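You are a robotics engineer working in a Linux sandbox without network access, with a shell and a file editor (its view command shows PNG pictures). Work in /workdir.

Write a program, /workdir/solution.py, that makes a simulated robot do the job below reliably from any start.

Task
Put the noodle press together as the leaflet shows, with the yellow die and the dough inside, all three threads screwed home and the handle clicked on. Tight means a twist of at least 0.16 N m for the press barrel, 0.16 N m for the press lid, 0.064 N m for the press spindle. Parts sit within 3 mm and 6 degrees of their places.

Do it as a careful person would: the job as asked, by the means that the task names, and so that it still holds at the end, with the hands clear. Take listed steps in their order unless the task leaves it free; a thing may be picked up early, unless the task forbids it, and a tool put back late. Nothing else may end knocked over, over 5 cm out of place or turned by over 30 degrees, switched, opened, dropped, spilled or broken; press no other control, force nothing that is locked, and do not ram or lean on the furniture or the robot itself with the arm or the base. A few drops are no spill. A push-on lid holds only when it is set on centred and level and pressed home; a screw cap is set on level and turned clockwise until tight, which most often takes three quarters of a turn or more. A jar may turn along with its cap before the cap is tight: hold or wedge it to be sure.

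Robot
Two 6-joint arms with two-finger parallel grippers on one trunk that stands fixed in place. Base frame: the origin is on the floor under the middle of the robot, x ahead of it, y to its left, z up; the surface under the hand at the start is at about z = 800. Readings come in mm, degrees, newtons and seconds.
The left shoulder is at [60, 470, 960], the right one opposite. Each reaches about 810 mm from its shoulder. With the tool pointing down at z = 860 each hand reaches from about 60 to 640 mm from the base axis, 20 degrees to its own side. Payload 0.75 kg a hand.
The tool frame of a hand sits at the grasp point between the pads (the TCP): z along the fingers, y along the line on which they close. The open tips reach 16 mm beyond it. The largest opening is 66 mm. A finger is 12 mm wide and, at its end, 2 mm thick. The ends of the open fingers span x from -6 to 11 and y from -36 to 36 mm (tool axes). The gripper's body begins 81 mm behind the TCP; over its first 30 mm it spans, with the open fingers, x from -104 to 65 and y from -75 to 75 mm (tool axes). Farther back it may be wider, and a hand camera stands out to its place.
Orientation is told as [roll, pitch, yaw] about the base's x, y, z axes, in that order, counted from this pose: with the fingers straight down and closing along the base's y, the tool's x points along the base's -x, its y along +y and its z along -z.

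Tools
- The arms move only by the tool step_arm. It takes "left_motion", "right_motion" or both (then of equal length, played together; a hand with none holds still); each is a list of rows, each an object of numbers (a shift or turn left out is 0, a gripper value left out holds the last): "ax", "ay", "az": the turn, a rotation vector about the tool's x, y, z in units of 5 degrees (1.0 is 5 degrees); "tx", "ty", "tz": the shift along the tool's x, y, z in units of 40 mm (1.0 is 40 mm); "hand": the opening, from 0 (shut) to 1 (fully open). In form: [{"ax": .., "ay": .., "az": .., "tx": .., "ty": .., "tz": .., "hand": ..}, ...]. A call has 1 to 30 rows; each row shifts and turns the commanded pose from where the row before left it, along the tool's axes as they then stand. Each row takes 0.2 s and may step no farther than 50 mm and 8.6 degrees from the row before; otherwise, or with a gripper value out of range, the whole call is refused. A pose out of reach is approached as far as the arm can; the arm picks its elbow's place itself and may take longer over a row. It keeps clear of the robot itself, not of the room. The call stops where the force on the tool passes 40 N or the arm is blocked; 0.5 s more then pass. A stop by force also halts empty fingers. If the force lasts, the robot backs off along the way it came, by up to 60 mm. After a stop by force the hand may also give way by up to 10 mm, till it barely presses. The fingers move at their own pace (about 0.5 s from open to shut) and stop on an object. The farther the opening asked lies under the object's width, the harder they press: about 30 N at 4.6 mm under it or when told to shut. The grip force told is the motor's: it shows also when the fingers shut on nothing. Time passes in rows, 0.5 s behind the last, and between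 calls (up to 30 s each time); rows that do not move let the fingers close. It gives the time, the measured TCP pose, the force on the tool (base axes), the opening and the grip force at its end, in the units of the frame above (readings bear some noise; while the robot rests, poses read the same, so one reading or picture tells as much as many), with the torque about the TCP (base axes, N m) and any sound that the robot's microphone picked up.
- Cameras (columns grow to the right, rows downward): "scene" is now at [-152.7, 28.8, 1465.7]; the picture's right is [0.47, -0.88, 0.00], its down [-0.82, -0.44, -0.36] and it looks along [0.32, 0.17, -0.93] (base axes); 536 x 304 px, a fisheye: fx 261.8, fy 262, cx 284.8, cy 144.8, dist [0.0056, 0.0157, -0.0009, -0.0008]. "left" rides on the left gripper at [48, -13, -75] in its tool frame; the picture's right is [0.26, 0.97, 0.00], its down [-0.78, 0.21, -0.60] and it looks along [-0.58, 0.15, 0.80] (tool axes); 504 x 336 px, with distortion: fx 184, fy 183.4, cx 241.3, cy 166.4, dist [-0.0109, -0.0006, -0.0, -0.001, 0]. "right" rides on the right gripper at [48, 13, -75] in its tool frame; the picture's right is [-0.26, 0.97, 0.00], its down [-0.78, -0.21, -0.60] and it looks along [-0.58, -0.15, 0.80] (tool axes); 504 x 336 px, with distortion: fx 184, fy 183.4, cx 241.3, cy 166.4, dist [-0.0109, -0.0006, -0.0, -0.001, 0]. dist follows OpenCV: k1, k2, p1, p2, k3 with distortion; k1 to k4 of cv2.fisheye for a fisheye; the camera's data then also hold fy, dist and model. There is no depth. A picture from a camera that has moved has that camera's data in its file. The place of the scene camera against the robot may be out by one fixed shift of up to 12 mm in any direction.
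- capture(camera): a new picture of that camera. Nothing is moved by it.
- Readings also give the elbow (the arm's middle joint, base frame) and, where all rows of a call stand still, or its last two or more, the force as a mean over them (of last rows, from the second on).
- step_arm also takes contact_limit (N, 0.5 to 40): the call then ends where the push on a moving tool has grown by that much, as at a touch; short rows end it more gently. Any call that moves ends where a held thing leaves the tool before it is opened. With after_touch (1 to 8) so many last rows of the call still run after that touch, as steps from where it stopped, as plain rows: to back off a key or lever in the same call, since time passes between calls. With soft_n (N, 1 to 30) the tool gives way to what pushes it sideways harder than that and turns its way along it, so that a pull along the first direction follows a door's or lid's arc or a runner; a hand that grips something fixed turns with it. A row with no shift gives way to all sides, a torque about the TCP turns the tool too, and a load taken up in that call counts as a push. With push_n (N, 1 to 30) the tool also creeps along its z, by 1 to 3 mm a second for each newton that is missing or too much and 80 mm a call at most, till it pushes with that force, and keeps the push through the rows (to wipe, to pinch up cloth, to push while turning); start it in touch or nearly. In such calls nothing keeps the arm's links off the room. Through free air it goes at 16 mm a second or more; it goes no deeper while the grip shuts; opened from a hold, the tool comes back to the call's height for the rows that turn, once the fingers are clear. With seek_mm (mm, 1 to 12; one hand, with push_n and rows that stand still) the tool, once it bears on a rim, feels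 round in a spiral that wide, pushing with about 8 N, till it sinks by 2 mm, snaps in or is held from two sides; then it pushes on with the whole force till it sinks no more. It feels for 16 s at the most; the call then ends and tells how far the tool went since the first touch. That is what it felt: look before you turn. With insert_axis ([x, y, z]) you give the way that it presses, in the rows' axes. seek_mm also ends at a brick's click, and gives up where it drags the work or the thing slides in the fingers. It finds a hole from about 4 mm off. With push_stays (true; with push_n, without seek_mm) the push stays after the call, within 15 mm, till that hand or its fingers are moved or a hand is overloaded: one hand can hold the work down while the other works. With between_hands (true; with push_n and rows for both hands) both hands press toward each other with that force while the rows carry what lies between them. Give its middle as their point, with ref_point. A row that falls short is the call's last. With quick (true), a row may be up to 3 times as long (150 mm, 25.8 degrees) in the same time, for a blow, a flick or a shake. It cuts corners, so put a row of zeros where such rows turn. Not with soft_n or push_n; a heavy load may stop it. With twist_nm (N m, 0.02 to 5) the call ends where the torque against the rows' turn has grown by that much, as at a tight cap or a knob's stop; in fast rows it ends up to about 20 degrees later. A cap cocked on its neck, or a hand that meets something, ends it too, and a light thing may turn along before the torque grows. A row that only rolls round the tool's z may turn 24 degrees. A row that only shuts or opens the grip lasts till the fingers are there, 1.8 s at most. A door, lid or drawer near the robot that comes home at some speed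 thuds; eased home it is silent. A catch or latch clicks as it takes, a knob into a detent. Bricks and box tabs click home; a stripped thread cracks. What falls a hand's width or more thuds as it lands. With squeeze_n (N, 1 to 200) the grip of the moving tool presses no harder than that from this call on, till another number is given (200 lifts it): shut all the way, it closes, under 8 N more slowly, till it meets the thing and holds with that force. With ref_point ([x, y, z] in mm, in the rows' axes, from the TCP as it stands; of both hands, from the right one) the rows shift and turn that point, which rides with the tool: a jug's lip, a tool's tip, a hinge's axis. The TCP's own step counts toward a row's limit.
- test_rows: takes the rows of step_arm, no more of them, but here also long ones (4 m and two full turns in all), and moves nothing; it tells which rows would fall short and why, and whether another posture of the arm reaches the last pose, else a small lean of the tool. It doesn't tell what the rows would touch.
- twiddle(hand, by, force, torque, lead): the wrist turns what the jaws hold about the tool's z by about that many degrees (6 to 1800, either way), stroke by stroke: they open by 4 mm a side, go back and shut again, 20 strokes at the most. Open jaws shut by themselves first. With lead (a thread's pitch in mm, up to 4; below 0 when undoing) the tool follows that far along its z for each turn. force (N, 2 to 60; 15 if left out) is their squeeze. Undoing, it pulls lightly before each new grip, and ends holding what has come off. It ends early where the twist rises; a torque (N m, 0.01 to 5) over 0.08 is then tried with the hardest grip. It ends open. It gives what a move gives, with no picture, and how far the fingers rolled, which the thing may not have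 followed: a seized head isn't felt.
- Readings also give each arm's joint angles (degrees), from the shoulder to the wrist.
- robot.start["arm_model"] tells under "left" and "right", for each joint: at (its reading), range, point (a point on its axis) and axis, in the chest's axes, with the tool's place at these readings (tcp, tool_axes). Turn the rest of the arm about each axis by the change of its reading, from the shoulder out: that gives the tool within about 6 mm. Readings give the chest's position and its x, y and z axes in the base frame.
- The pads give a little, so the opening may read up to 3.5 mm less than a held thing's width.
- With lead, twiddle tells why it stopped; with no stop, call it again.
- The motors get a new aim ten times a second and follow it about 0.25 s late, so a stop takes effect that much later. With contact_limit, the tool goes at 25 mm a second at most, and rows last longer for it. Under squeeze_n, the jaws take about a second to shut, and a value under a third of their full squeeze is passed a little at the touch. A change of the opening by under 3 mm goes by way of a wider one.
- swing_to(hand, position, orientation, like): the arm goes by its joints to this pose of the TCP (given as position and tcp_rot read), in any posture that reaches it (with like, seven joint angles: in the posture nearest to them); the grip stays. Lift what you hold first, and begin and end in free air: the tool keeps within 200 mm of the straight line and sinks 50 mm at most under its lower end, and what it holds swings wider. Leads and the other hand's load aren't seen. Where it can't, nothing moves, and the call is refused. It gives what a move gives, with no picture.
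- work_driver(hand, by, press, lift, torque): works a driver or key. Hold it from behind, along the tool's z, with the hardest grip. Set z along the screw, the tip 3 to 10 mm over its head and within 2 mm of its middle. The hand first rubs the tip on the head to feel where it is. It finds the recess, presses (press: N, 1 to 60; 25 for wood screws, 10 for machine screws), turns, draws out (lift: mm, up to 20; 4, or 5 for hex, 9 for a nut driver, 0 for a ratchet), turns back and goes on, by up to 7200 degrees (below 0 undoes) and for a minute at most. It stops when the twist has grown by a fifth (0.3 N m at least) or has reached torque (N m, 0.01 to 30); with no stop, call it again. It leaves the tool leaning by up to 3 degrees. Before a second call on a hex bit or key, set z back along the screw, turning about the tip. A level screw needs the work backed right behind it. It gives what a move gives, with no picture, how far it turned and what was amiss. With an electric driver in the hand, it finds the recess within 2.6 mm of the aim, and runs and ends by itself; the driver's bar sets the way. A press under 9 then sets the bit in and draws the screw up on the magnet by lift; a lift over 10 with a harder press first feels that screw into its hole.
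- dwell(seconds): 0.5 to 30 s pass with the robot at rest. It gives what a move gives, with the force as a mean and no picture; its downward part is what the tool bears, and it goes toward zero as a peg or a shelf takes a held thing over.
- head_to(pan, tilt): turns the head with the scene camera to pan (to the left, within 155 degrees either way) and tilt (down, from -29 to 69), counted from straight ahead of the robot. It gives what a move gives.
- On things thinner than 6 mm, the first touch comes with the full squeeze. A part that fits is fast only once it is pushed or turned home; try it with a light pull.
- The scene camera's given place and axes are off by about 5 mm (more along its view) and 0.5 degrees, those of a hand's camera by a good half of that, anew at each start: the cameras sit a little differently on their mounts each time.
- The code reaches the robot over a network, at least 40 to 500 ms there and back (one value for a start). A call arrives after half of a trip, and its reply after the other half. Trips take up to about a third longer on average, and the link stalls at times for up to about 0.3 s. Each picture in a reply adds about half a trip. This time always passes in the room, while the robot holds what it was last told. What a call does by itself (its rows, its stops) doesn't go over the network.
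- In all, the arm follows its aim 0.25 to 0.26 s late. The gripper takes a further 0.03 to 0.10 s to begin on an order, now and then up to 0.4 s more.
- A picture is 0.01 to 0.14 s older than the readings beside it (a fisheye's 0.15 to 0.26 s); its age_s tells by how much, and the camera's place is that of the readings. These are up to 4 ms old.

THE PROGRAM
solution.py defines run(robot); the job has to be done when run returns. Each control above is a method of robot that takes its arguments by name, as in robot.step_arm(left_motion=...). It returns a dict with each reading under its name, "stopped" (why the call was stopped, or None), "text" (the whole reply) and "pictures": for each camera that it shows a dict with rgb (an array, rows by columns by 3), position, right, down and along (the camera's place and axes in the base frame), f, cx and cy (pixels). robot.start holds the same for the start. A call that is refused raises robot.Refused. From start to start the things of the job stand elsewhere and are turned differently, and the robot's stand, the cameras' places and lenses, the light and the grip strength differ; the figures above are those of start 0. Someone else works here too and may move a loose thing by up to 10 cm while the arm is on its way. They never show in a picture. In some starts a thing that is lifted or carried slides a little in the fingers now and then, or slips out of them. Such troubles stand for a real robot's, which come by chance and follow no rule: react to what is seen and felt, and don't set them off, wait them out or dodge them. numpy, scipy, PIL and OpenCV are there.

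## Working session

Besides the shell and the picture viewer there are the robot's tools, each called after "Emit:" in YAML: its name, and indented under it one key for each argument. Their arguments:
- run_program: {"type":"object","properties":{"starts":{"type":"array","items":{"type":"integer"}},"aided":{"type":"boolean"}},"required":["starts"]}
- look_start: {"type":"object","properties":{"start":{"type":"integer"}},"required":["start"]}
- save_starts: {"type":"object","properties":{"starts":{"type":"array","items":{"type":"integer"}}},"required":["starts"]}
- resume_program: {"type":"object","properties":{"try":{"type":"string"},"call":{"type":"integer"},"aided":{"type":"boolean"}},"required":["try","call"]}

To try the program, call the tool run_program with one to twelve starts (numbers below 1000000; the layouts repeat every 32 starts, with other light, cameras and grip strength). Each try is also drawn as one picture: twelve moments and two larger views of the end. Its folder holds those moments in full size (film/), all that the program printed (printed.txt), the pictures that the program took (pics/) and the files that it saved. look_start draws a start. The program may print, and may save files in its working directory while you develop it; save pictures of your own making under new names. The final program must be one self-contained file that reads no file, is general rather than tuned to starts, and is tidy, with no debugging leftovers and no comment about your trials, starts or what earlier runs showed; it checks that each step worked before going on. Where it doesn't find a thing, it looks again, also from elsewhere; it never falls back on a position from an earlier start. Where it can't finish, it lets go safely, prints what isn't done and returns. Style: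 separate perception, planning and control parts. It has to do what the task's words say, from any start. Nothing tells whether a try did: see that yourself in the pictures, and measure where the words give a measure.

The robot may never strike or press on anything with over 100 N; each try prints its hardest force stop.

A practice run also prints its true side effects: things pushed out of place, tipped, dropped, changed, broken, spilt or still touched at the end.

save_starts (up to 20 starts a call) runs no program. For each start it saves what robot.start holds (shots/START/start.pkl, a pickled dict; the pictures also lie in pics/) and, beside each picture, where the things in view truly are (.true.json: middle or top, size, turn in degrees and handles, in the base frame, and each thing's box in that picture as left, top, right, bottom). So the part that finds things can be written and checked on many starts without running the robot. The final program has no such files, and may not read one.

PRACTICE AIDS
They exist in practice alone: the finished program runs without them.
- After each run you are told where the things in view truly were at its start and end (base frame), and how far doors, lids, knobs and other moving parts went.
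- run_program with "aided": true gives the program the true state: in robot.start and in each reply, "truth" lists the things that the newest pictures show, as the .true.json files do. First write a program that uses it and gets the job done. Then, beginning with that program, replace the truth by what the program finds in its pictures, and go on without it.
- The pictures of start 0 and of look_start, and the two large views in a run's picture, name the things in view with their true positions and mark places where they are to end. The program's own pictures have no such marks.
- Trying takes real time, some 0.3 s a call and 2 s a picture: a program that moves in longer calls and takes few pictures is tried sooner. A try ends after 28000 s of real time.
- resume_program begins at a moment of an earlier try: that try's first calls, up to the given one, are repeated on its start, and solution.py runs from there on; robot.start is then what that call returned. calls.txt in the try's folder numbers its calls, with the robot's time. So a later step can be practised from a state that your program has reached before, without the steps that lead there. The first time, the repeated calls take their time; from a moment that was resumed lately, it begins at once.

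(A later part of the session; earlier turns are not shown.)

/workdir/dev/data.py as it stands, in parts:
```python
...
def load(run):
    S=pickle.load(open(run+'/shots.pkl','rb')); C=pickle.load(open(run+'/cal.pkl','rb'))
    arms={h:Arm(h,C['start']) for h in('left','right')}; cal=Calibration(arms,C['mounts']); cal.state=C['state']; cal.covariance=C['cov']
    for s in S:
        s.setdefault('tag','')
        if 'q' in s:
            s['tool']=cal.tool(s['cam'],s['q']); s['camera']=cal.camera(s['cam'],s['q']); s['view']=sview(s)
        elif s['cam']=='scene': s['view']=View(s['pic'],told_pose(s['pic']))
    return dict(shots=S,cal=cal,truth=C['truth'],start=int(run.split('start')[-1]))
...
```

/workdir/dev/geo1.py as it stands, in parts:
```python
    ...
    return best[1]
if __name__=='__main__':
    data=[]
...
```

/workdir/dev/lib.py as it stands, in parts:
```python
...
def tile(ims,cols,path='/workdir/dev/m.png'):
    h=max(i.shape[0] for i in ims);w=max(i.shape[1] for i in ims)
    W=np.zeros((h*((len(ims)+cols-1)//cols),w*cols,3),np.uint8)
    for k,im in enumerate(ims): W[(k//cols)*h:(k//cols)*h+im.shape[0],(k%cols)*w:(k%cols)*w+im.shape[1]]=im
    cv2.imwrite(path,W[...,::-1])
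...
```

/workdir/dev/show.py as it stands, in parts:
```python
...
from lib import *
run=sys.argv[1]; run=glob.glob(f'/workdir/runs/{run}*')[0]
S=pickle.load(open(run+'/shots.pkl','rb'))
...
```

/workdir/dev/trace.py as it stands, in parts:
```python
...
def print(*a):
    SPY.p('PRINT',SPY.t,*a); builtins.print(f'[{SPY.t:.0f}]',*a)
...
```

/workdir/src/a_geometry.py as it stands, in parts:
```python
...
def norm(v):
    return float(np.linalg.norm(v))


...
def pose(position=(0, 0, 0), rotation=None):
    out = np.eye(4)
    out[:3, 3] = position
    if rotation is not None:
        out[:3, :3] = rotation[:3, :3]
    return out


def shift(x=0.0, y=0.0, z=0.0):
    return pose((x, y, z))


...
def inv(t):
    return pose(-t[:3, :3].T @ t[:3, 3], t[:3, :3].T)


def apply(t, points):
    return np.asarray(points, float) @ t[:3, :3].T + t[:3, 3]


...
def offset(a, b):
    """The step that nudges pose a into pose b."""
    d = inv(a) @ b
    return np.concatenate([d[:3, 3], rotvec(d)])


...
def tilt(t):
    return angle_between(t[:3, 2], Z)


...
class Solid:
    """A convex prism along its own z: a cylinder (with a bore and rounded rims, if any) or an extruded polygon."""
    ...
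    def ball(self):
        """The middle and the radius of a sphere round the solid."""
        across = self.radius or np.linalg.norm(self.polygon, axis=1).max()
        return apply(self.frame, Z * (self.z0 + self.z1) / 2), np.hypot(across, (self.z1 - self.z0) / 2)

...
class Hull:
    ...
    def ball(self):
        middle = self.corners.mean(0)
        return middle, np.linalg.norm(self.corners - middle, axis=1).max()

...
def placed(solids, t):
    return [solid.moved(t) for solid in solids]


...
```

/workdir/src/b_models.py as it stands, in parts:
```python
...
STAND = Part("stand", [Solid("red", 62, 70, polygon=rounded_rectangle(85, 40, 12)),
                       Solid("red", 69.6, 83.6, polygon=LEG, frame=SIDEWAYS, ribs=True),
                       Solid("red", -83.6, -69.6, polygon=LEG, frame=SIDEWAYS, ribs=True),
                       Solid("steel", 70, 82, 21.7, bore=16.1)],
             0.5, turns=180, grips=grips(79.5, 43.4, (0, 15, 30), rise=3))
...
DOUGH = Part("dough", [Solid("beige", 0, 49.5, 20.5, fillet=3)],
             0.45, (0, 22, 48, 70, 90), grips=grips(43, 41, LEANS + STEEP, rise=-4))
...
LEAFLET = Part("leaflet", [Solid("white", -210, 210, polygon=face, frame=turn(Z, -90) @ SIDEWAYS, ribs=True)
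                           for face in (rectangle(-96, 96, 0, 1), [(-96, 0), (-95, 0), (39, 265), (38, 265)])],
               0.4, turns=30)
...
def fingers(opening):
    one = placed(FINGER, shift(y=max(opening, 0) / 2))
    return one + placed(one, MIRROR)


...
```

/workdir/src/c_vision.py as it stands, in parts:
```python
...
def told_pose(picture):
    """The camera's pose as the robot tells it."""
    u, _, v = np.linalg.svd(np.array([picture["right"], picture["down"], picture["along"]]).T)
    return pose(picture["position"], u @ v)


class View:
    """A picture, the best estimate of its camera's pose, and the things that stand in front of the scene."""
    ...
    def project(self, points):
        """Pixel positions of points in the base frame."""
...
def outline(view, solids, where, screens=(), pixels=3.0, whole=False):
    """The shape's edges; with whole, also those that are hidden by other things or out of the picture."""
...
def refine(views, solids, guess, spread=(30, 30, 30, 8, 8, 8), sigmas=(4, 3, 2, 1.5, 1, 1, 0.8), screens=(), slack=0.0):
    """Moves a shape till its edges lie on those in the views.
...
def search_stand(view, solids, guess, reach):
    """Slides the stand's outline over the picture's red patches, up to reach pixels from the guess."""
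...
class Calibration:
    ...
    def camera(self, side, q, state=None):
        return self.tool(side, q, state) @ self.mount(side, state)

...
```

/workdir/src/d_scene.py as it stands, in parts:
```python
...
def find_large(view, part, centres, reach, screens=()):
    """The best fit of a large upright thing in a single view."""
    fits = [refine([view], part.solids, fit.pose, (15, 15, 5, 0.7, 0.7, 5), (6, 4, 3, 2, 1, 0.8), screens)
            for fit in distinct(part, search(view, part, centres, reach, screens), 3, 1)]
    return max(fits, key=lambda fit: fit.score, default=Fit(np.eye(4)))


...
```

Emit:
run_program:
  starts: [13,3,6]
  aided: true

```text
start 13: the program ran to its end; ended at 783 s after 345 calls; force stops 0; side effects: none; picture: runs/022_start13/film.png
truly, at the start (base frame, mm): noodle press stand middle [343.0, 189.0, 841.0], turned 6.0 degrees; yellow noodle die middle [213.0, 371.0, 813.0], turned 96.0 degrees; dough log middle [345.0, 385.0, 835.0], turned 81.0 degrees; press piston middle [330.0, 569.0, 817.0], turned -12.0 degrees; press barrel middle [243.0, -44.0, 860.0], turned 65.0 degrees; press lid middle [501.0, 100.0, 816.0], turned 18.0 degrees; press spindle middle [239.0, 74.0, 846.0], turned -150.0 degrees; press handle middle [273.0, -184.0, 826.0], turned 52.0 degrees; blue noodle die middle [277.0, 360.0, 818.0], turned -87.0 degrees; carton flap middle [702.0, -490.0, 824.0], turned to 0.0 degrees (shut 0.0, open 170.0); white draining board middle [319.0, 437.0, 805.0], turned -87.0 degrees; full tissue pack middle [661.0, -296.0, 836.0]; green noodle die middle [270.0, 510.0, 818.0], turned -87.0 degrees; noodle press leaflet middle [540.0, 535.0, 933.0], turned -90.0 degrees; food bag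 carton middle [780.0, -439.0, 826.0], turned -147.0 degrees
truly, at the end (base frame, mm): noodle press stand middle [339.0, 191.0, 841.0], turned 7.0 degrees; dough log middle [337.0, 192.0, 917.0], turned 36.0 degrees; press piston middle [330.0, 569.0, 817.0], turned -12.0 degrees; press barrel middle [339.0, 191.0, 920.0], turned 96.0 degrees; press lid middle [501.0, 100.0, 816.0], turned 18.0 degrees; press spindle middle [239.0, 74.0, 846.0], turned -150.0 degrees; press handle middle [273.0, -184.0, 826.0], turned 52.0 degrees; green noodle die middle [270.0, 510.0, 818.0], turned -87.0 degrees; blue noodle die middle [277.0, 360.0, 818.0], turned -87.0 degrees; white draining board middle [319.0, 437.0, 805.0], turned -87.0 degrees; noodle press leaflet middle [540.0, 535.0, 933.0], turned -90.0 degrees
truly, parts that move: carton flap turns from 0 (shut) to 170 (open) degrees: 0 at the start, 0 to 0 on the way, 0 at the end; kettle switch turns from 0 (shut) to 14 (open) degrees: 0 at the start, 0 to 0 on the way, 0 at the end; kitchen scale tare button slides from 0 (shut) to 2 (open) mm: -0 at the start, -0 to -0 on the way, -0 at the end; kettle lid turns from 0 (shut) to 82 (open) degrees: -0 at the start, -0 to -0 on the way, -0 at the end
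[378] dough: it does not sit right on the press
[407] dough: the fingers did not close on it as they should
[428] dough: the fingers did not close on it as they should
[472] dough: the fingers did not close on it as they should
[514] dough: the dough is not to be seen
[749] dough: the dough is not to be seen
[783] Not done: dough, piston, lid, spindle, handle

start 3: the program ran to its end; ended at 733 s after 273 calls; force stops 0; side effects: none; picture: runs/022_start3/film.png
truly, at the start (base frame, mm): noodle press stand middle [343.0, 161.0, 841.0], turned -99.0 degrees; yellow noodle die middle [233.0, 456.0, 818.0], turned 126.0 degrees; dough log middle [372.0, 347.0, 835.0], turned -60.0 degrees; press piston middle [216.0, 225.0, 812.0], turned -168.0 degrees; press barrel middle [406.0, -36.0, 860.0], turned -33.0 degrees; press lid middle [297.0, -210.0, 825.0], turned 40.0 degrees; press spindle middle [498.0, 187.0, 846.0], turned -5.0 degrees; press handle middle [215.0, 37.0, 816.0], turned 104.0 degrees; blue noodle die middle [266.0, 382.0, 818.0], turned -88.0 degrees; white draining board middle [308.0, 459.0, 805.0], turned -88.0 degrees; green noodle die middle [260.0, 532.0, 818.0], turned -88.0 degrees; noodle press leaflet middle [540.0, 535.0, 933.0], turned -90.0 degrees; carton flap middle [702.0, -490.0, 824.0], turned to 0.0 degrees (shut 0.0, open 170.0); full tissue pack middle [661.0, -296.0, 836.0]; large folded baking paper sheet middle [532.0, 125.0, 800.0], its own corners [[453.0, -55.0, 800.0], [453.0, -55.0, 800.0], [452.0, 305.0, 800.0], [452.0, 305.0, 800.0]], 52% lying open; kettle lid middle [751.0, 385.0, 1015.0], turned to -0.0 degrees (shut 0.0, open 82.0)
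truly, at the end (base frame, mm): noodle press stand middle [343.0, 162.0, 841.0], turned -99.0 degrees; dough log middle [341.0, 162.0, 917.0], turned -70.0 degrees; press piston middle [216.0, 225.0, 812.0], turned -168.0 degrees; press barrel middle [343.0, 162.0, 920.0], turned -28.0 degrees; press lid middle [297.0, -210.0, 825.0], turned 40.0 degrees; press spindle middle [498.0, 187.0, 846.0], turned -5.0 degrees; press handle middle [215.0, 37.0, 816.0], turned 104.0 degrees; green noodle die middle [260.0, 532.0, 818.0], turned -88.0 degrees; blue noodle die middle [266.0, 382.0, 818.0], turned -88.0 degrees; white draining board middle [308.0, 459.0, 805.0], turned -88.0 degrees; noodle press leaflet middle [540.0, 535.0, 933.0], turned -90.0 degrees
truly, parts that move: carton flap turns from 0 (shut) to 170 (open) degrees: 0 at the start, 0 to 0 on the way, 0 at the end; kettle lid turns from 0 (shut) to 82 (open) degrees: -0 at the start, -0 to -0 on the way, -0 at the end; kitchen scale tare button slides from 0 (shut) to 2 (open) mm: -0 at the start, -0 to -0 on the way, -0 at the end; kettle switch turns from 0 (shut) to 14 (open) degrees: 0 at the start, 0 to 0 on the way, 0 at the end
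[161] die: it is no longer where it was
[438] dough: it does not sit right on the press
[470] dough: the fingers did not close on it as they should
[523] dough: the dough is not to be seen
[582] dough: the dough is not to be seen
[642] dough: the dough is not to be seen
[703] dough: the dough is not to be seen
[733] Not done: dough, piston, lid, spindle, handle

start 6: the program ran to its end; ended at 689 s after 261 calls; force stops 0; side effects: none; picture: runs/022_start6/film.png
truly, at the start (base frame, mm): noodle press stand middle [407.0, 185.0, 841.0], turned -77.0 degrees; yellow noodle die middle [462.0, 538.0, 818.0], turned 148.0 degrees; dough log middle [488.0, 376.0, 835.0], turned 27.0 degrees; press piston middle [545.0, 173.0, 812.0], turned -88.0 degrees; press barrel middle [494.0, 28.0, 860.0], turned -176.0 degrees; press lid middle [567.0, -233.0, 815.0], turned -117.0 degrees; press spindle middle [609.0, -41.0, 846.0], turned -93.0 degrees; press handle middle [352.0, -164.0, 826.0], turned -73.0 degrees; white draining board middle [425.0, -75.0, 820.0], turned -90.0 degrees; blue noodle die middle [383.0, 362.0, 818.0], turned -88.0 degrees; white draining board middle [425.0, 439.0, 805.0], turned -88.0 degrees; green noodle die middle [377.0, 512.0, 818.0], turned -88.0 degrees
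truly, at the end (base frame, mm): noodle press stand middle [416.0, 180.0, 841.0], turned -74.0 degrees; dough log middle [417.0, 180.0, 917.0], turned 49.0 degrees; press piston middle [545.0, 173.0, 812.0], turned -88.0 degrees; press barrel middle [416.0, 180.0, 920.0], turned -165.0 degrees; press lid middle [567.0, -233.0, 815.0], turned -117.0 degrees; press spindle middle [609.0, -41.0, 846.0], turned -93.0 degrees; press handle middle [352.0, -164.0, 826.0], turned -73.0 degrees; green noodle die middle [377.0, 512.0, 818.0], turned -88.0 degrees; blue noodle die middle [383.0, 362.0, 818.0], turned -88.0 degrees; white draining board middle [425.0, 439.0, 805.0], turned -88.0 degrees; noodle press leaflet middle [640.0, 535.0, 933.0], turned -90.0 degrees
truly, parts that move: kitchen scale tare button slides from 0 (shut) to 2 (open) mm: -0 at the start, -0 to -0 on the way, -0 at the end; kettle switch turns from 0 (shut) to 14 (open) degrees: 0 at the start, 0 to 0 on the way, 0 at the end; kettle lid turns from 0 (shut) to 82 (open) degrees: -0 at the start, -0 to -0 on the way, -0 at the end; left wide cupboard door turns from 0 (shut) to 108 (open) degrees: 0 at the start, 0 to 0 on the way, 0 at the end; top drawer slides from 0 (shut) to 595 (open) mm: 0 at the start, 0 to 0 on the way, 0 at the end
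[417] dough: it does not sit right on the press
[445] dough: the fingers did not close on it as they should
[487] dough: the dough is not to be seen
[543] dough: the dough is not to be seen
[600] dough: the dough is not to be seen
[658] dough: the dough is not to be seen
[689] Not done: dough, piston, lid, spindle, handle
```

```bash
cd /workdir; cat > dev/lg.sh <<'EOF'
#!/bin/bash
# lg.sh RUN_PREFIX [width]: the log without plain moves and captures
d=$(ls -d /workdir/runs/${1}* | head -1)
grep -v "step {'[a-z_]*': [0-9]*} .* o [0-9.]* [0-9.]*  $\|head_to\| dwel " $d/log.txt | awk '/ capture /{c=$4; next} {if(c!=""){printf "@%s ",c; c=""} print}' | sed -e "s/'left_mo'/L/; s/'right_m'/R/; s/; the commanded pose [a-z ,']*//g; s/stopped in row \([0-9]*\) ([a-z]* hand)/STOP\1/; s/the force on the tool changed by as much as was asked/touch/; s/the twist at the wrist rose to the torque asked for/TWIST/; s/insert_: \[[^]]*\]//; s/'//g; s/, / /g; s/\.0\b//g; s/\. / /g; s/\.\]/]/g; s/  */ /g; s/\[ /[/g; s/ \]/]/g; s/-0 /0 /g" | cut -c1-${2:-220}
EOF
dev/lg.sh 022_start13 | head -130
```

```text
@2 find_large stand s0.73 [354.6 198.5 797.5] y6 cpu5.9
find_large leaflet s0.82 [542.2 538.5 806] y0 cpu2.1
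@7 find_press s0.83 sh0.91 d[-24 -33.8 -35.5 -1.6 7.7 -4.1] at[354.6 198.5] y6.3 T[343 189 841] t0 y6 z0 
@8 find_press s0.88 sh0.80 d[-0.1 -2 0.7 1.3 -0.5 -0.4] at[355 188.5] y6.6 T[343 189 841] t0 y6 z0 
route 3 
@9 find_press s0.91 sh0.89 d[-1.4 0 -1.5 0.5 0.2 -0.4] at[353.8 185.3] y6.5 T[343 189 841] t0 y6 z0 
@10 find_press s0.89 sh0.89 d[-0.6 0.1 0.5 0 -0.1 0] at[352.6 184.1] y6.4 T[343 189 841] t0 y6 z0 
@11 find_press s0.83 sh0.89 d[0.8 0.9 0.1 -0.4 -0.4 0.2] at[352.3 184.6] y6.4 T[343 189 841] t0 y6 z0 cpu0.6
@16 find_large stand s0.84 [324.6 180 783.9] y11 cpu3
find_press s0.50 sh0.72 d[-26.6 -1.2 -16.2 -1.4 2.1 4.6] at[353.3 185.9] y6.3 T[343 189 841] t0 y6 z0 cpu4.2
@17 find_press s0.82 sh1.00 d[2.1 0.3 3 -0.1 -0.1 0.5] at[342.6 190.7] y7.3 T[343 189 841] t0 y6 z0 
@18 find_press s0.77 sh0.84 d[-0.7 1.1 0.3 0 0.3 -0.6] at[341.9 191.2] y7.3 T[343 189 841] t0 y6 z0 
@19 find_press s0.84 sh0.66 d[0.7 0.1 1.9 -0.7 0.4 0.1] at[341.5 191.5] y7.3 T[343 189 841] t0 y6 z0 
@20 find_press s0.89 sh0.80 d[-0.6 -0.2 -0.4 0.1 0.1 -0] at[342.2 191.6] y7.1 T[343 189 841] t0 y6 z0 
__init__ edge 148 cpu1.2
find die s0.92 [209.4 372.5 809.8] t21 T[213 371 813] t23 y96 z-4 cpu2
find lid s0.81 [501.7 104.6 814.5] t1 T[501 100 816] t0 y18 z0 cpu4.3
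find handle s0.64 [278.6 -182 825.2] t2 T[273 -184 826] t0 y52 z10 cpu6.4
find barrel s0.62 [244.6 -42.2 858.3] t1 T[243 -44 860] t0 y65 z10 cpu8.6
find dough s0.66 [340.6 389.5 833] t2 T[345 385 835] t0 y81 z10 cpu6.5
find piston s0.38 [324.8 575.5 813.5] t18 T[330 569 817] t17 y-12 z-2 cpu151.6
find spindle s0.50 [239.3 74.5 844.9] t1 T[239 74 846] t0 y-150 z0 cpu2.6
find holder s0.52 [220.3 -198.9 825.3] t5 cpu2.1
> carry_out die t=87.6 cpu=213
@22 examine die r40 s0.96 [211.5 373.5 811.7] t22 T[213 371 813] t23 y96 z-4 cpu1
direct 1.97 left w44 lean30 tool-tilt12 hd123 cpu2.9
@23 refine pick n1 s0.98 sh1.00 d[-2.4 1 1.7 -1.5 0.7 0] 
refine pick n3 s0.96 sh1.00 d[0 0.1 0 0.3 0.1 -0] 
 #55 135.3 step {L: 4 contact: 8} [206.2 361.5 837.5] [-7 -8.3 169.8] F [0.2 -0.1 1.5] T [0.01 0.07 0.02] o 62.1 0.2 
 #56 136.3 step {L: 2 contact: 8} [204.6 362.6 831] [-6.6 -8.1 169.6] F [-0.1 -0.7 1.6] T [0.08 0.04 -0.02] o 62.1 0 
 #57 137 step {L: 1 contact: 8} [204.9 364.5 827] [-6.6 -8.5 170.1] F [1 -1.4 1.7] T [0.04 0.1 -0.01] o 62.1 0.1 
approach True [0.1 -0.3 1 -0.2 -0.2 -0.1] 
@24 refit_held die s0.92 sh0.85 d[-0.1 0.2 -0.6 0.5 0.3 -0] [211.7 371.4 864.7] t23 T[214 370 864] t24 y96 z47 
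> set_on die t=140.1 cpu=219
route 3 
@25 refit_held die s0.85 sh0.85 d[0.4 0.1 -0.6 -0.7 0.6 -0] [343.3 190.9 905] t1 T[344 188 904] t2 y-86 z95 
find_press s0.84 sh0.51 d[-0.6 -0.8 2.7 -0.2 0.2 -0.8] at[341.7 191.8] y7.1 T[343 189 841] t0 y6 z0 
sight rel[2 -0.3 94.3] t0.9 
@26 refit_held die s0.85 sh0.84 d[0 0 -0.1 -0.3 -0.2 -0] [342.2 192.7 900.9] t0 T[342 189 901] t1 y-87 z93 
find_press s0.82 sh0.50 d[-0.2 -0.2 1.4 0 0.2 -0.3] at[341.7 191.9] y6.7 T[343 189 841] t0 y6 z0 
sight rel[0.7 1 91.5] t0.3 
lowest_level 76 
 #67 153.2 step {L: 5 contact: 4} [335.3 191 901.2] [-5.6 -30.2 -15.9] F [2.1 -2 2.3] T [0.01 -0.12 -0.07] o 42.6 25.4 STOP5: touch
 #68 154.7 step {L: 2 contact: 4} [335 191.1 901.2] [-5.9 -30.3 -14.6] F [0.3 -0.5 0.6] T [0.13 -0.02 0.02] o 42.6 24.8 STOP2: touch
lower 75.5 (to 71) rel[0.2 0.6 75.5] 
@27 refit_held die s0.87 sh0.84 d[0.3 0.2 0.1 0.3 -1 -0] [342.4 191.9 884.6] t1 T[342 188 886] t1 y-87 z77 
find_press s0.84 sh0.40 d[0.3 -0.2 0.4 0.5 0.8 0.1] at[341.8 191.8] y6.6 T[343 189 841] t0 y6 z0 
sight rel[0.6 0 76.3] t2 
> release 
@28 find_press s0.83 sh0.44 d[-0.5 0.3 0.6 0.3 1 -0.1] at[342.2 191.6] y6.6 T[343 189 841] t0 y6 z0 
find_on_press die s0.96 sh0.68 [-0.4 -0.5 74.7] t2 T[342 188 884] t0 y-87 z76 
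> carry_out barrel t=157.6 cpu=221
@29 route 3 
@30 examine barrel r40 s0.86 [247.7 -40.4 860.6] t1 T[243 -44 860] t0 y65 z10 cpu1.4
direct 0.14 left w51.2 lean0 tool-tilt0 hd-10 cpu1.3
@31 refine pick n1 s0.66 sh1.00 d[-0.2 -4.1 -0.3 0.1 -0.1 -0] 
refine pick n3 s0.78 sh1.00 d[-0.4 -0.4 -0.2 -0.3 0.3 0] 
 #83 183.2 step {L: 4 contact: 8} [240.2 -48.6 908.5] [-3.4 -1.2 -69.4] F [-0.6 -1.2 1.2] T [0.02 0.1 -0.01] o 65.5 0.1 
 #84 184.3 step {L: 2 contact: 8} [239.5 -48.1 901.4] [-3.5 -1.2 -69.7] F [2.5 -5.8 -0.3] T [0.07 0.02 0] o 65.5 0 
 #85 185.1 step {L: 1 contact: 8} [239.4 -47.8 898] [-3.5 -1.3 -69.7] F [2.3 -5.7 0] T [0.1 0.03 0.01] o 65.5 0 
approach True [0.5 0.9 1.1 0 0 0.1] 
@32 refit_held barrel s0.74 sh1.00 d[0.1 -0.6 1.8 -0.6 -0.6 0] [245.3 -41.6 907.8] t1 T[244 -45 906] t1 y65 z56 
> set_on barrel t=188.1 cpu=226
route 3 
@33 refit_held barrel s0.76 sh1.00 d[-0.3 -0.1 -0.3 -0.2 0.2 0] [341.5 194.1 961.3] t1 T[342 189 962] t0 y86 z112 
find_press s0.81 sh0.41 d[0.4 0.8 -0.1 -0.6 -0.2 0.5] at[342 191.9] y6.6 T[343 189 841] t0 y6 z0 
sight rel[-1.1 0.9 111.3] t0.9 
@34 refit_held barrel s0.75 sh1.00 d[0 -0.1 0 -0.1 0 0] [341 192.5 952.8] t1 T[342 188 954] t1 y87 z103 
find_press s0.79 sh0.40 d[-0.3 0.2 -0.4 -0.5 -0.3 0.1] at[342.2 192.4] y6.9 T[343 189 841] t0 y6 z0 
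sight rel[-0.7 -0.7 103.1] t0.2 
lowest_level 79 
 #94 196.2 step {L: 7 contact: 4} [339.2 182.2 967.5] [-2.7 -2.5 -47.1] F [0.9 -0.1 -1.2] T [-0.09 -0.13 0.01] o 51 24.9 STOP7: touch
 #95 197.4 step {L: 2 contact: 4} [339 184.5 965.3] [-2.5 -1.7 -46.6] F [0.8 -1.3 -2.5] T [-0.17 -0.04 0] o 51 24.8 STOP2: touch
 #96 198.6 step {L: 2 contact: 4} [339.1 184.5 965.2] [-2.5 -1.2 -46.7] F [1.1 0 0.8] T [0.08 -0.01 -0.01] o 50.8 24.1 STOP2: touch
lower 78.6 (to 74) rel[-1.6 1.2 78.6] 
@35 refit_held barrel s0.77 sh0.99 d[0.9 -0.8 0 -0.7 -0.3 -0] [342.4 193.4 928.2] t1 T[343 189 929] t0 y89 z79 
find_press s0.79 sh0.39 d[0.3 0.4 0.2 -0.4 0.2 -0] at[342.1 192.5] y7 T[343 189 841] t0 y6 z0 
sight rel[-0.3 0.1 78] t0.2 
> release 
@36 find_press s0.82 sh0.42 d[-0.6 0.2 -0.7 -0.4 -0.5 0.1] at[342.2 192.7] y7 T[343 189 841] t0 y6 z0 
find_on_press barrel s0.75 sh1.00 [0.7 0.2 79.8] t0.3 T[343 189 929] t0 y89 z79 
> screw barrel t=201.3 cpu=228
turning 0.00 left w51.2 lean0 tool-tilt0 hd0 
@37 find_press s0.80 sh0.43 d[-0.6 0 -0.7 -0.5 -0.5 0.1] at[342 192.7] y7 T[343 189 841] t0 y6 z0 
 #105 207 step {L: 3 contact: 8} [338.3 183.5 979.7] [-3.1 -2.4 -47.3] F [0.9 -0.2 2] T [0.02 0.06 0.01] o 65.8 0.1 
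 #106 207.9 step {L: 2 contact: 8} [337.5 184.8 971.9] [-3.3 -2.4 -47.3] F [0.8 -0.9 1.3] T [0.09 0.05 -0.03] o 65.8 0 
 #107 208.7 step {L: 1 contact: 8} [337.6 184.8 969.4] [-3.3 -2.7 -46.8] F [0.1 -0.4 1.6] T [0.05 0.09 -0.01] o 65.8 0.1 
approach True [0.6 0.2 -0.2 0.1 -0.3 -0.2] 
 #109 271.6 twid {hand: left by: 1800 force: 25 torque: 0.22 lead: 3} [338.9 185 959.2] [3.6 -0.3 167.1] F [-0.4 -0.5 -0.8] T [-0.04 -0.06 -0.01] o 64.4 0 {fingers rolled: 1050 strokes: 7}
 #110 291 twid {hand: left by: 1800 force: 25 torque: 0.22 lead: 3} [338.8 185.2 959] [-3.5 -1.5 -43.6] F [0.7 -0.9 0] T [0.06 0.03 -0.02] o 64.4 0.1 TWIST {fingers rolled: 18 strokes: 2}
@38 find_press s0.82 sh0.43 d[0 0 -0.6 -0.3 -0.2 0.1] at[341.9 192.6] y7 T[343 189 841] t0 y6 z0 
find_on_press barrel s0.82 sh0.91 [0.6 0.1 71.4] t0.2 T[343 189 920] t0 y92 z70 
> carry_out dough t=293.4 cpu=229
route 3 
@40 examine dough r40 s0.38 [339.2 389.9 836.1] t5 T[324 477 835] t0 y81 z10 cpu1
examine dough r130 s0.38 [339.2 389.9 836.1] t5 T[324 477 835] t0 y81 z10 cpu1.1
@49 find dough s0.74 [323.3 483.9 827.8] t10 T[324 477 835] t0 y81 z10 cpu2.8
@51 examine dough r40 s0.79 [320 482.2 832.2] t3 T[324 477 835] t0 y81 z10 cpu0.9
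direct 0.03 left w41 lean0 tool-tilt0 hd32 cpu0.9
@52 refine pick n1 s0.81 sh1.00 d[1.7 1.3 -3.8 0 0.4 -0] 
refine pick n3 s0.80 sh1.00 d[-0.4 0.2 1.6 0.4 -1.1 0] 
 #148 359.7 step {L: 4 contact: 8} [324.5 475.4 869.9] [-2.7 -2 -0.3] F [0.3 0.3 3] T [-0.04 0.1 0.05] o 58.6 0.1 
 #149 360.7 step {L: 2 contact: 8} [325.5 475.9 861.9] [-2.3 -1.6 -0.7] F [-0.3 0.7 1.4] T [-0.03 0.06 0.01] o 58.6 0 
 #150 361.5 step {L: 1 contact: 8} [326 476.1 860.5] [-2.6 -2 -0.5] F [0.6 -0.6 2.3] T [-0.02 0.1 -0.04] o 58.6 0 
approach True [-0.3 -0.2 -0.2 0.1 -0.1 0.2] 
@53 refit_held dough s0.75 sh0.91 d[0.5 0 1.6 -0.1 -0.2 -0] [320.9 483.7 883.6] t1 T[324 478 887] t0 y81 z62 
> set_on dough t=364 cpu=241
route 3 
@54 refit_held dough s0.56 sh0.91 d[-0.2 0 0 0.2 0.1 0] [341.4 192.3 1011.5] t1 T[342 188 1013] t2 y36 z187 
find_press s0.66 sh0.71 d[0.3 0.2 -0.4 -0.5 0.3 0] at[342 192.5] y7.1 T[343 189 841] t0 y6 z0 
sight rel[-1.6 -0.7 187.2] t1.5 
@55 refit_held dough s0.59 sh0.90 d[0 -0.1 0.4 0.2 -0.4 -0] [343.9 193.8 1003.5] t1 T[344 189 1004] t1 y36 z179 
find_press s0.76 sh0.72 d[0.1 0.1 -0.1 -0.4 0.3 0] at[342.3 192.7] y7.1 T[343 189 841] t0 y6 z0 
sight rel[1.2 -0.1 178.8] t0.5 
lowest_level 138 
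 #159 372.8 step {L: 10 contact: 4} [340.2 183.6 989.7] [-4.1 -1.5 -47.3] F [0.4 -0.3 -0.4] T [0.1 0.07 -0.01] o 40 24.9 
lower 137.1 (to 138) rel[0 -0.6 137.1] 
@56 refit_held dough s0.61 sh0.91 d[22.9 0.7 3.5 0.4 -32.2 0.3] [348.9 185 961.1] t32 T[343 188 963] t1 y36 z137 
find_press s0.77 sh0.71 d[-0.4 -0.3 -0.1 -0.4 0.1 -0.1] at[342.4 192.9] y7.2 T[343 189 841] t0 y6 z0 
sight rel[12.4 -20.2 140.1] t32 
> release 
@57 find_press s0.78 sh0.86 d[0.4 0.1 -0.2 -0.3 0.2 0.1] at[342.1 192.6] y7.1 T[343 189 841] t0 y6 z0 
find_on_press dough s0.66 sh0.64 [-0.4 -0.7 134.4] t5.4 T[342 189 917] t0 y35 z92 
@58 find_press s0.79 sh0.88 d[0.2 -0.1 -0.3 0.1 0.4 -0] at[342.4 192.8] y7.2 T[343 189 841] t0 y6 z0 
find_on_press dough s0.76 sh0.58 [-0.9 0.7 137.1] t5.3 T[342 189 917] t0 y35 z92 
PRINT 377.9 dough: it does not sit right on the press
> recover 
> carry_out dough t=381.7 cpu=244
@60 examine dough r40 s0.59 [343.4 190.8 952.1] t10 T[342 189 917] t0 y35 z92 cpu0.5
direct 1.11 left w41 lean0 tool-tilt10 hd-58 cpu2.8
```

```bash
cd /workdir; cat > dev/sh.py <<'EOF'
"""sh.py RUN i j k ... [raw] [z=half_mm]: shots with their fits -> dev/m.png"""
from lib import *
def unp(d):
    s=Solid.__new__(Solid); s.__dict__.update(d); return s
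def shots(run): return pickle.load(open(sorted(glob.glob(f'/workdir/runs/{run}*'))[0]+'/shots.pkl','rb'))
def vw(s):
    if 'camera' not in s: return View(s['pic'],told_pose(s['pic']))
    return View(s['pic'],s['camera'],placed(fingers(s['opening']),s['tool']))
if __name__=='__main__':
    S=shots(sys.argv[1]); ims=[]; idx=[int(a) for a in sys.argv[2:] if a.lstrip('-').isdigit()]
    zoom=[float(a[2:]) for a in sys.argv if a.startswith('z=')]
    for i in idx:
        s=S[i]; v=vw(s); sc=1.25 if len(idx)>1 else 2.4
        M=np.array([[sc,0,sc/2-.5],[0,sc,sc/2-.5]]); size=(int(v.size[0]*sc),int(v.size[1]*sc))
        if zoom and s['fits']:
            n,sol,w=s['fits'][-1 if 'first' not in sys.argv else 0]; sol=[unp(d) for d in sol]
            c=apply(v.camera@w,np.mean([x.ball[0] for x in sol],0)); uv=v.project(c); k=200/(zoom[0]*v.focal[0]/norm(c-v.eye))
            M=np.array([[k,0,200-k*uv[0]],[0,k,200-k*uv[1]]]); size=(400,400)
        im=cv2.warpAffine((255*(v.rgb/255.)**.7).astype(np.uint8),M,size,flags=cv2.INTER_CUBIC)
        if 'raw' not in sys.argv:
            for n,sol,w in s['fits']:
                l=outline(v,[unp(d) for d in sol],v.camera@w)
                for u,t in l.uv@M[:,:2].T+M[:,2]: cv2.circle(im,(int(u*16),int(t*16)),10,(0,255,255) if n=='press' else (0,255,0),-1,cv2.LINE_AA,4)
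        cv2.putText(im,str(i),(4,16),0,.55,(255,255,0),1); ims.append(im)
    tile(ims,3 if zoom else 2 if len(ims)>1 else 1)
EOF
cd dev; python3 sh.py 022_start13 54 56 57 58 60 38 z=60
```

```text
(no output)
```

View /workdir/dev/m.png

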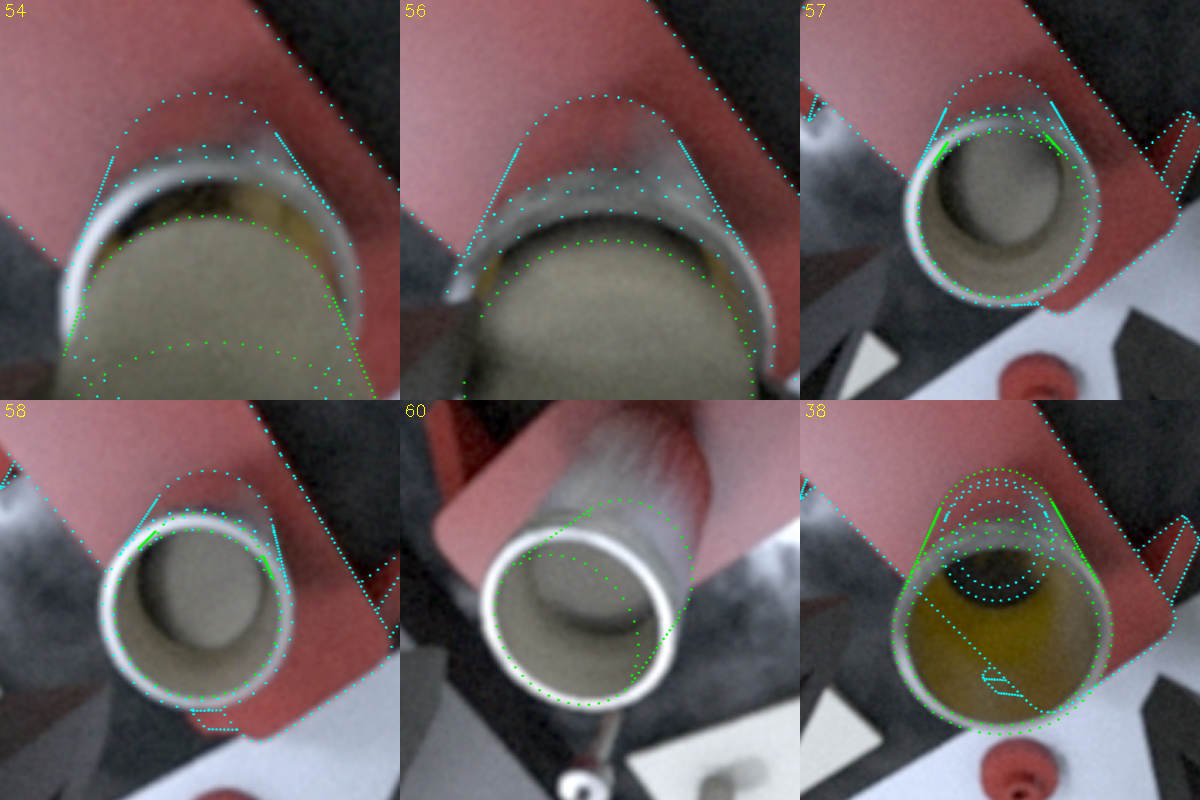

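```bash
cd /workdir/dev; python3 sh.py 022_start13 16 7; cat > t4.py <<'EOF'
from sh import *
S=shots('022_start13'); s=S[16]; v=vw(s)
scr=placed(LEAFLET.solids,s['places']['leaflet'])
f=find_large(v,STAND,[s['stand'][:3,3]],120); print(f.score,f.share,f.pose[:3,3])
for sc in([],scr):
    for g in (f.pose,search_stand(v,STAND.solids,s['stand'],36),search_stand(v,STAND.solids,s['stand'],50)):
        r=refine([v],STAND.solids,g,screens=sc); print(r.score,r.share,offset(f.pose,r.pose))
print(v.eye)
for i in (57,58):
    s=S[i]; v=vw(s); n,sol,w=s['fits'][0]; seat=v.camera@w
    scr=placed([unp(d) for d in sol],seat)
    for lv in (92,100,110):
        r=refine([v],DOUGH.solids,seat@shift(z=lv),(1.5,1.5,4,3,3,10),(3,2,1.5,1,.8),scr); print(i,lv,r.score,r.share,(inv(seat)@r.pose)[:3,3],tilt(r.pose))
EOF
python3 t4.py
```

```text
0.8408502429227889 0.723342939481268 [324.61 180.   783.89]
0.49993238520546307 0.7249283667621776 [-0.33 -0.5  -0.04 -0.45  0.57  0.05]
0.5001186735900474 0.7220630372492837 [-0.34 -0.47 -0.05 -0.42  0.58  0.05]
0.5001186735900474 0.7220630372492837 [-0.34 -0.47 -0.05 -0.42  0.58  0.05]
0.49993238520546307 0.7249283667621776 [-0.33 -0.5  -0.04 -0.45  0.57  0.05]
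0.5001186735900474 0.7220630372492837 [-0.34 -0.47 -0.05 -0.42  0.58  0.05]
0.5001186735900474 0.7220630372492837 [-0.34 -0.47 -0.05 -0.42  0.58  0.05]
[ 248.78  124.75 1128.92]
57 92 0.5048498639721849 0.325 [-0.58 -0.   90.4 ] 1.951295591357682
57 100 0.5289131087325293 0.2911392405063291 [-0.77  0.33 94.47] 3.6094586787857335
57 110 0.2676341777223955 0.39080459770114945 [ -0.91  -0.01 108.21] 3.2966139171990605
58 92 0.5554629292722512 0.29411764705882354 [-0.74  0.17 90.26] 2.338299164573569
58 100 0.5527316718922841 0.27941176470588236 [-1.09  0.62 96.75] 4.315297968734361
58 110 0.38589572947986217 0.36486486486486486 [ -0.91   0.64 112.23] 2.950374855748182
```

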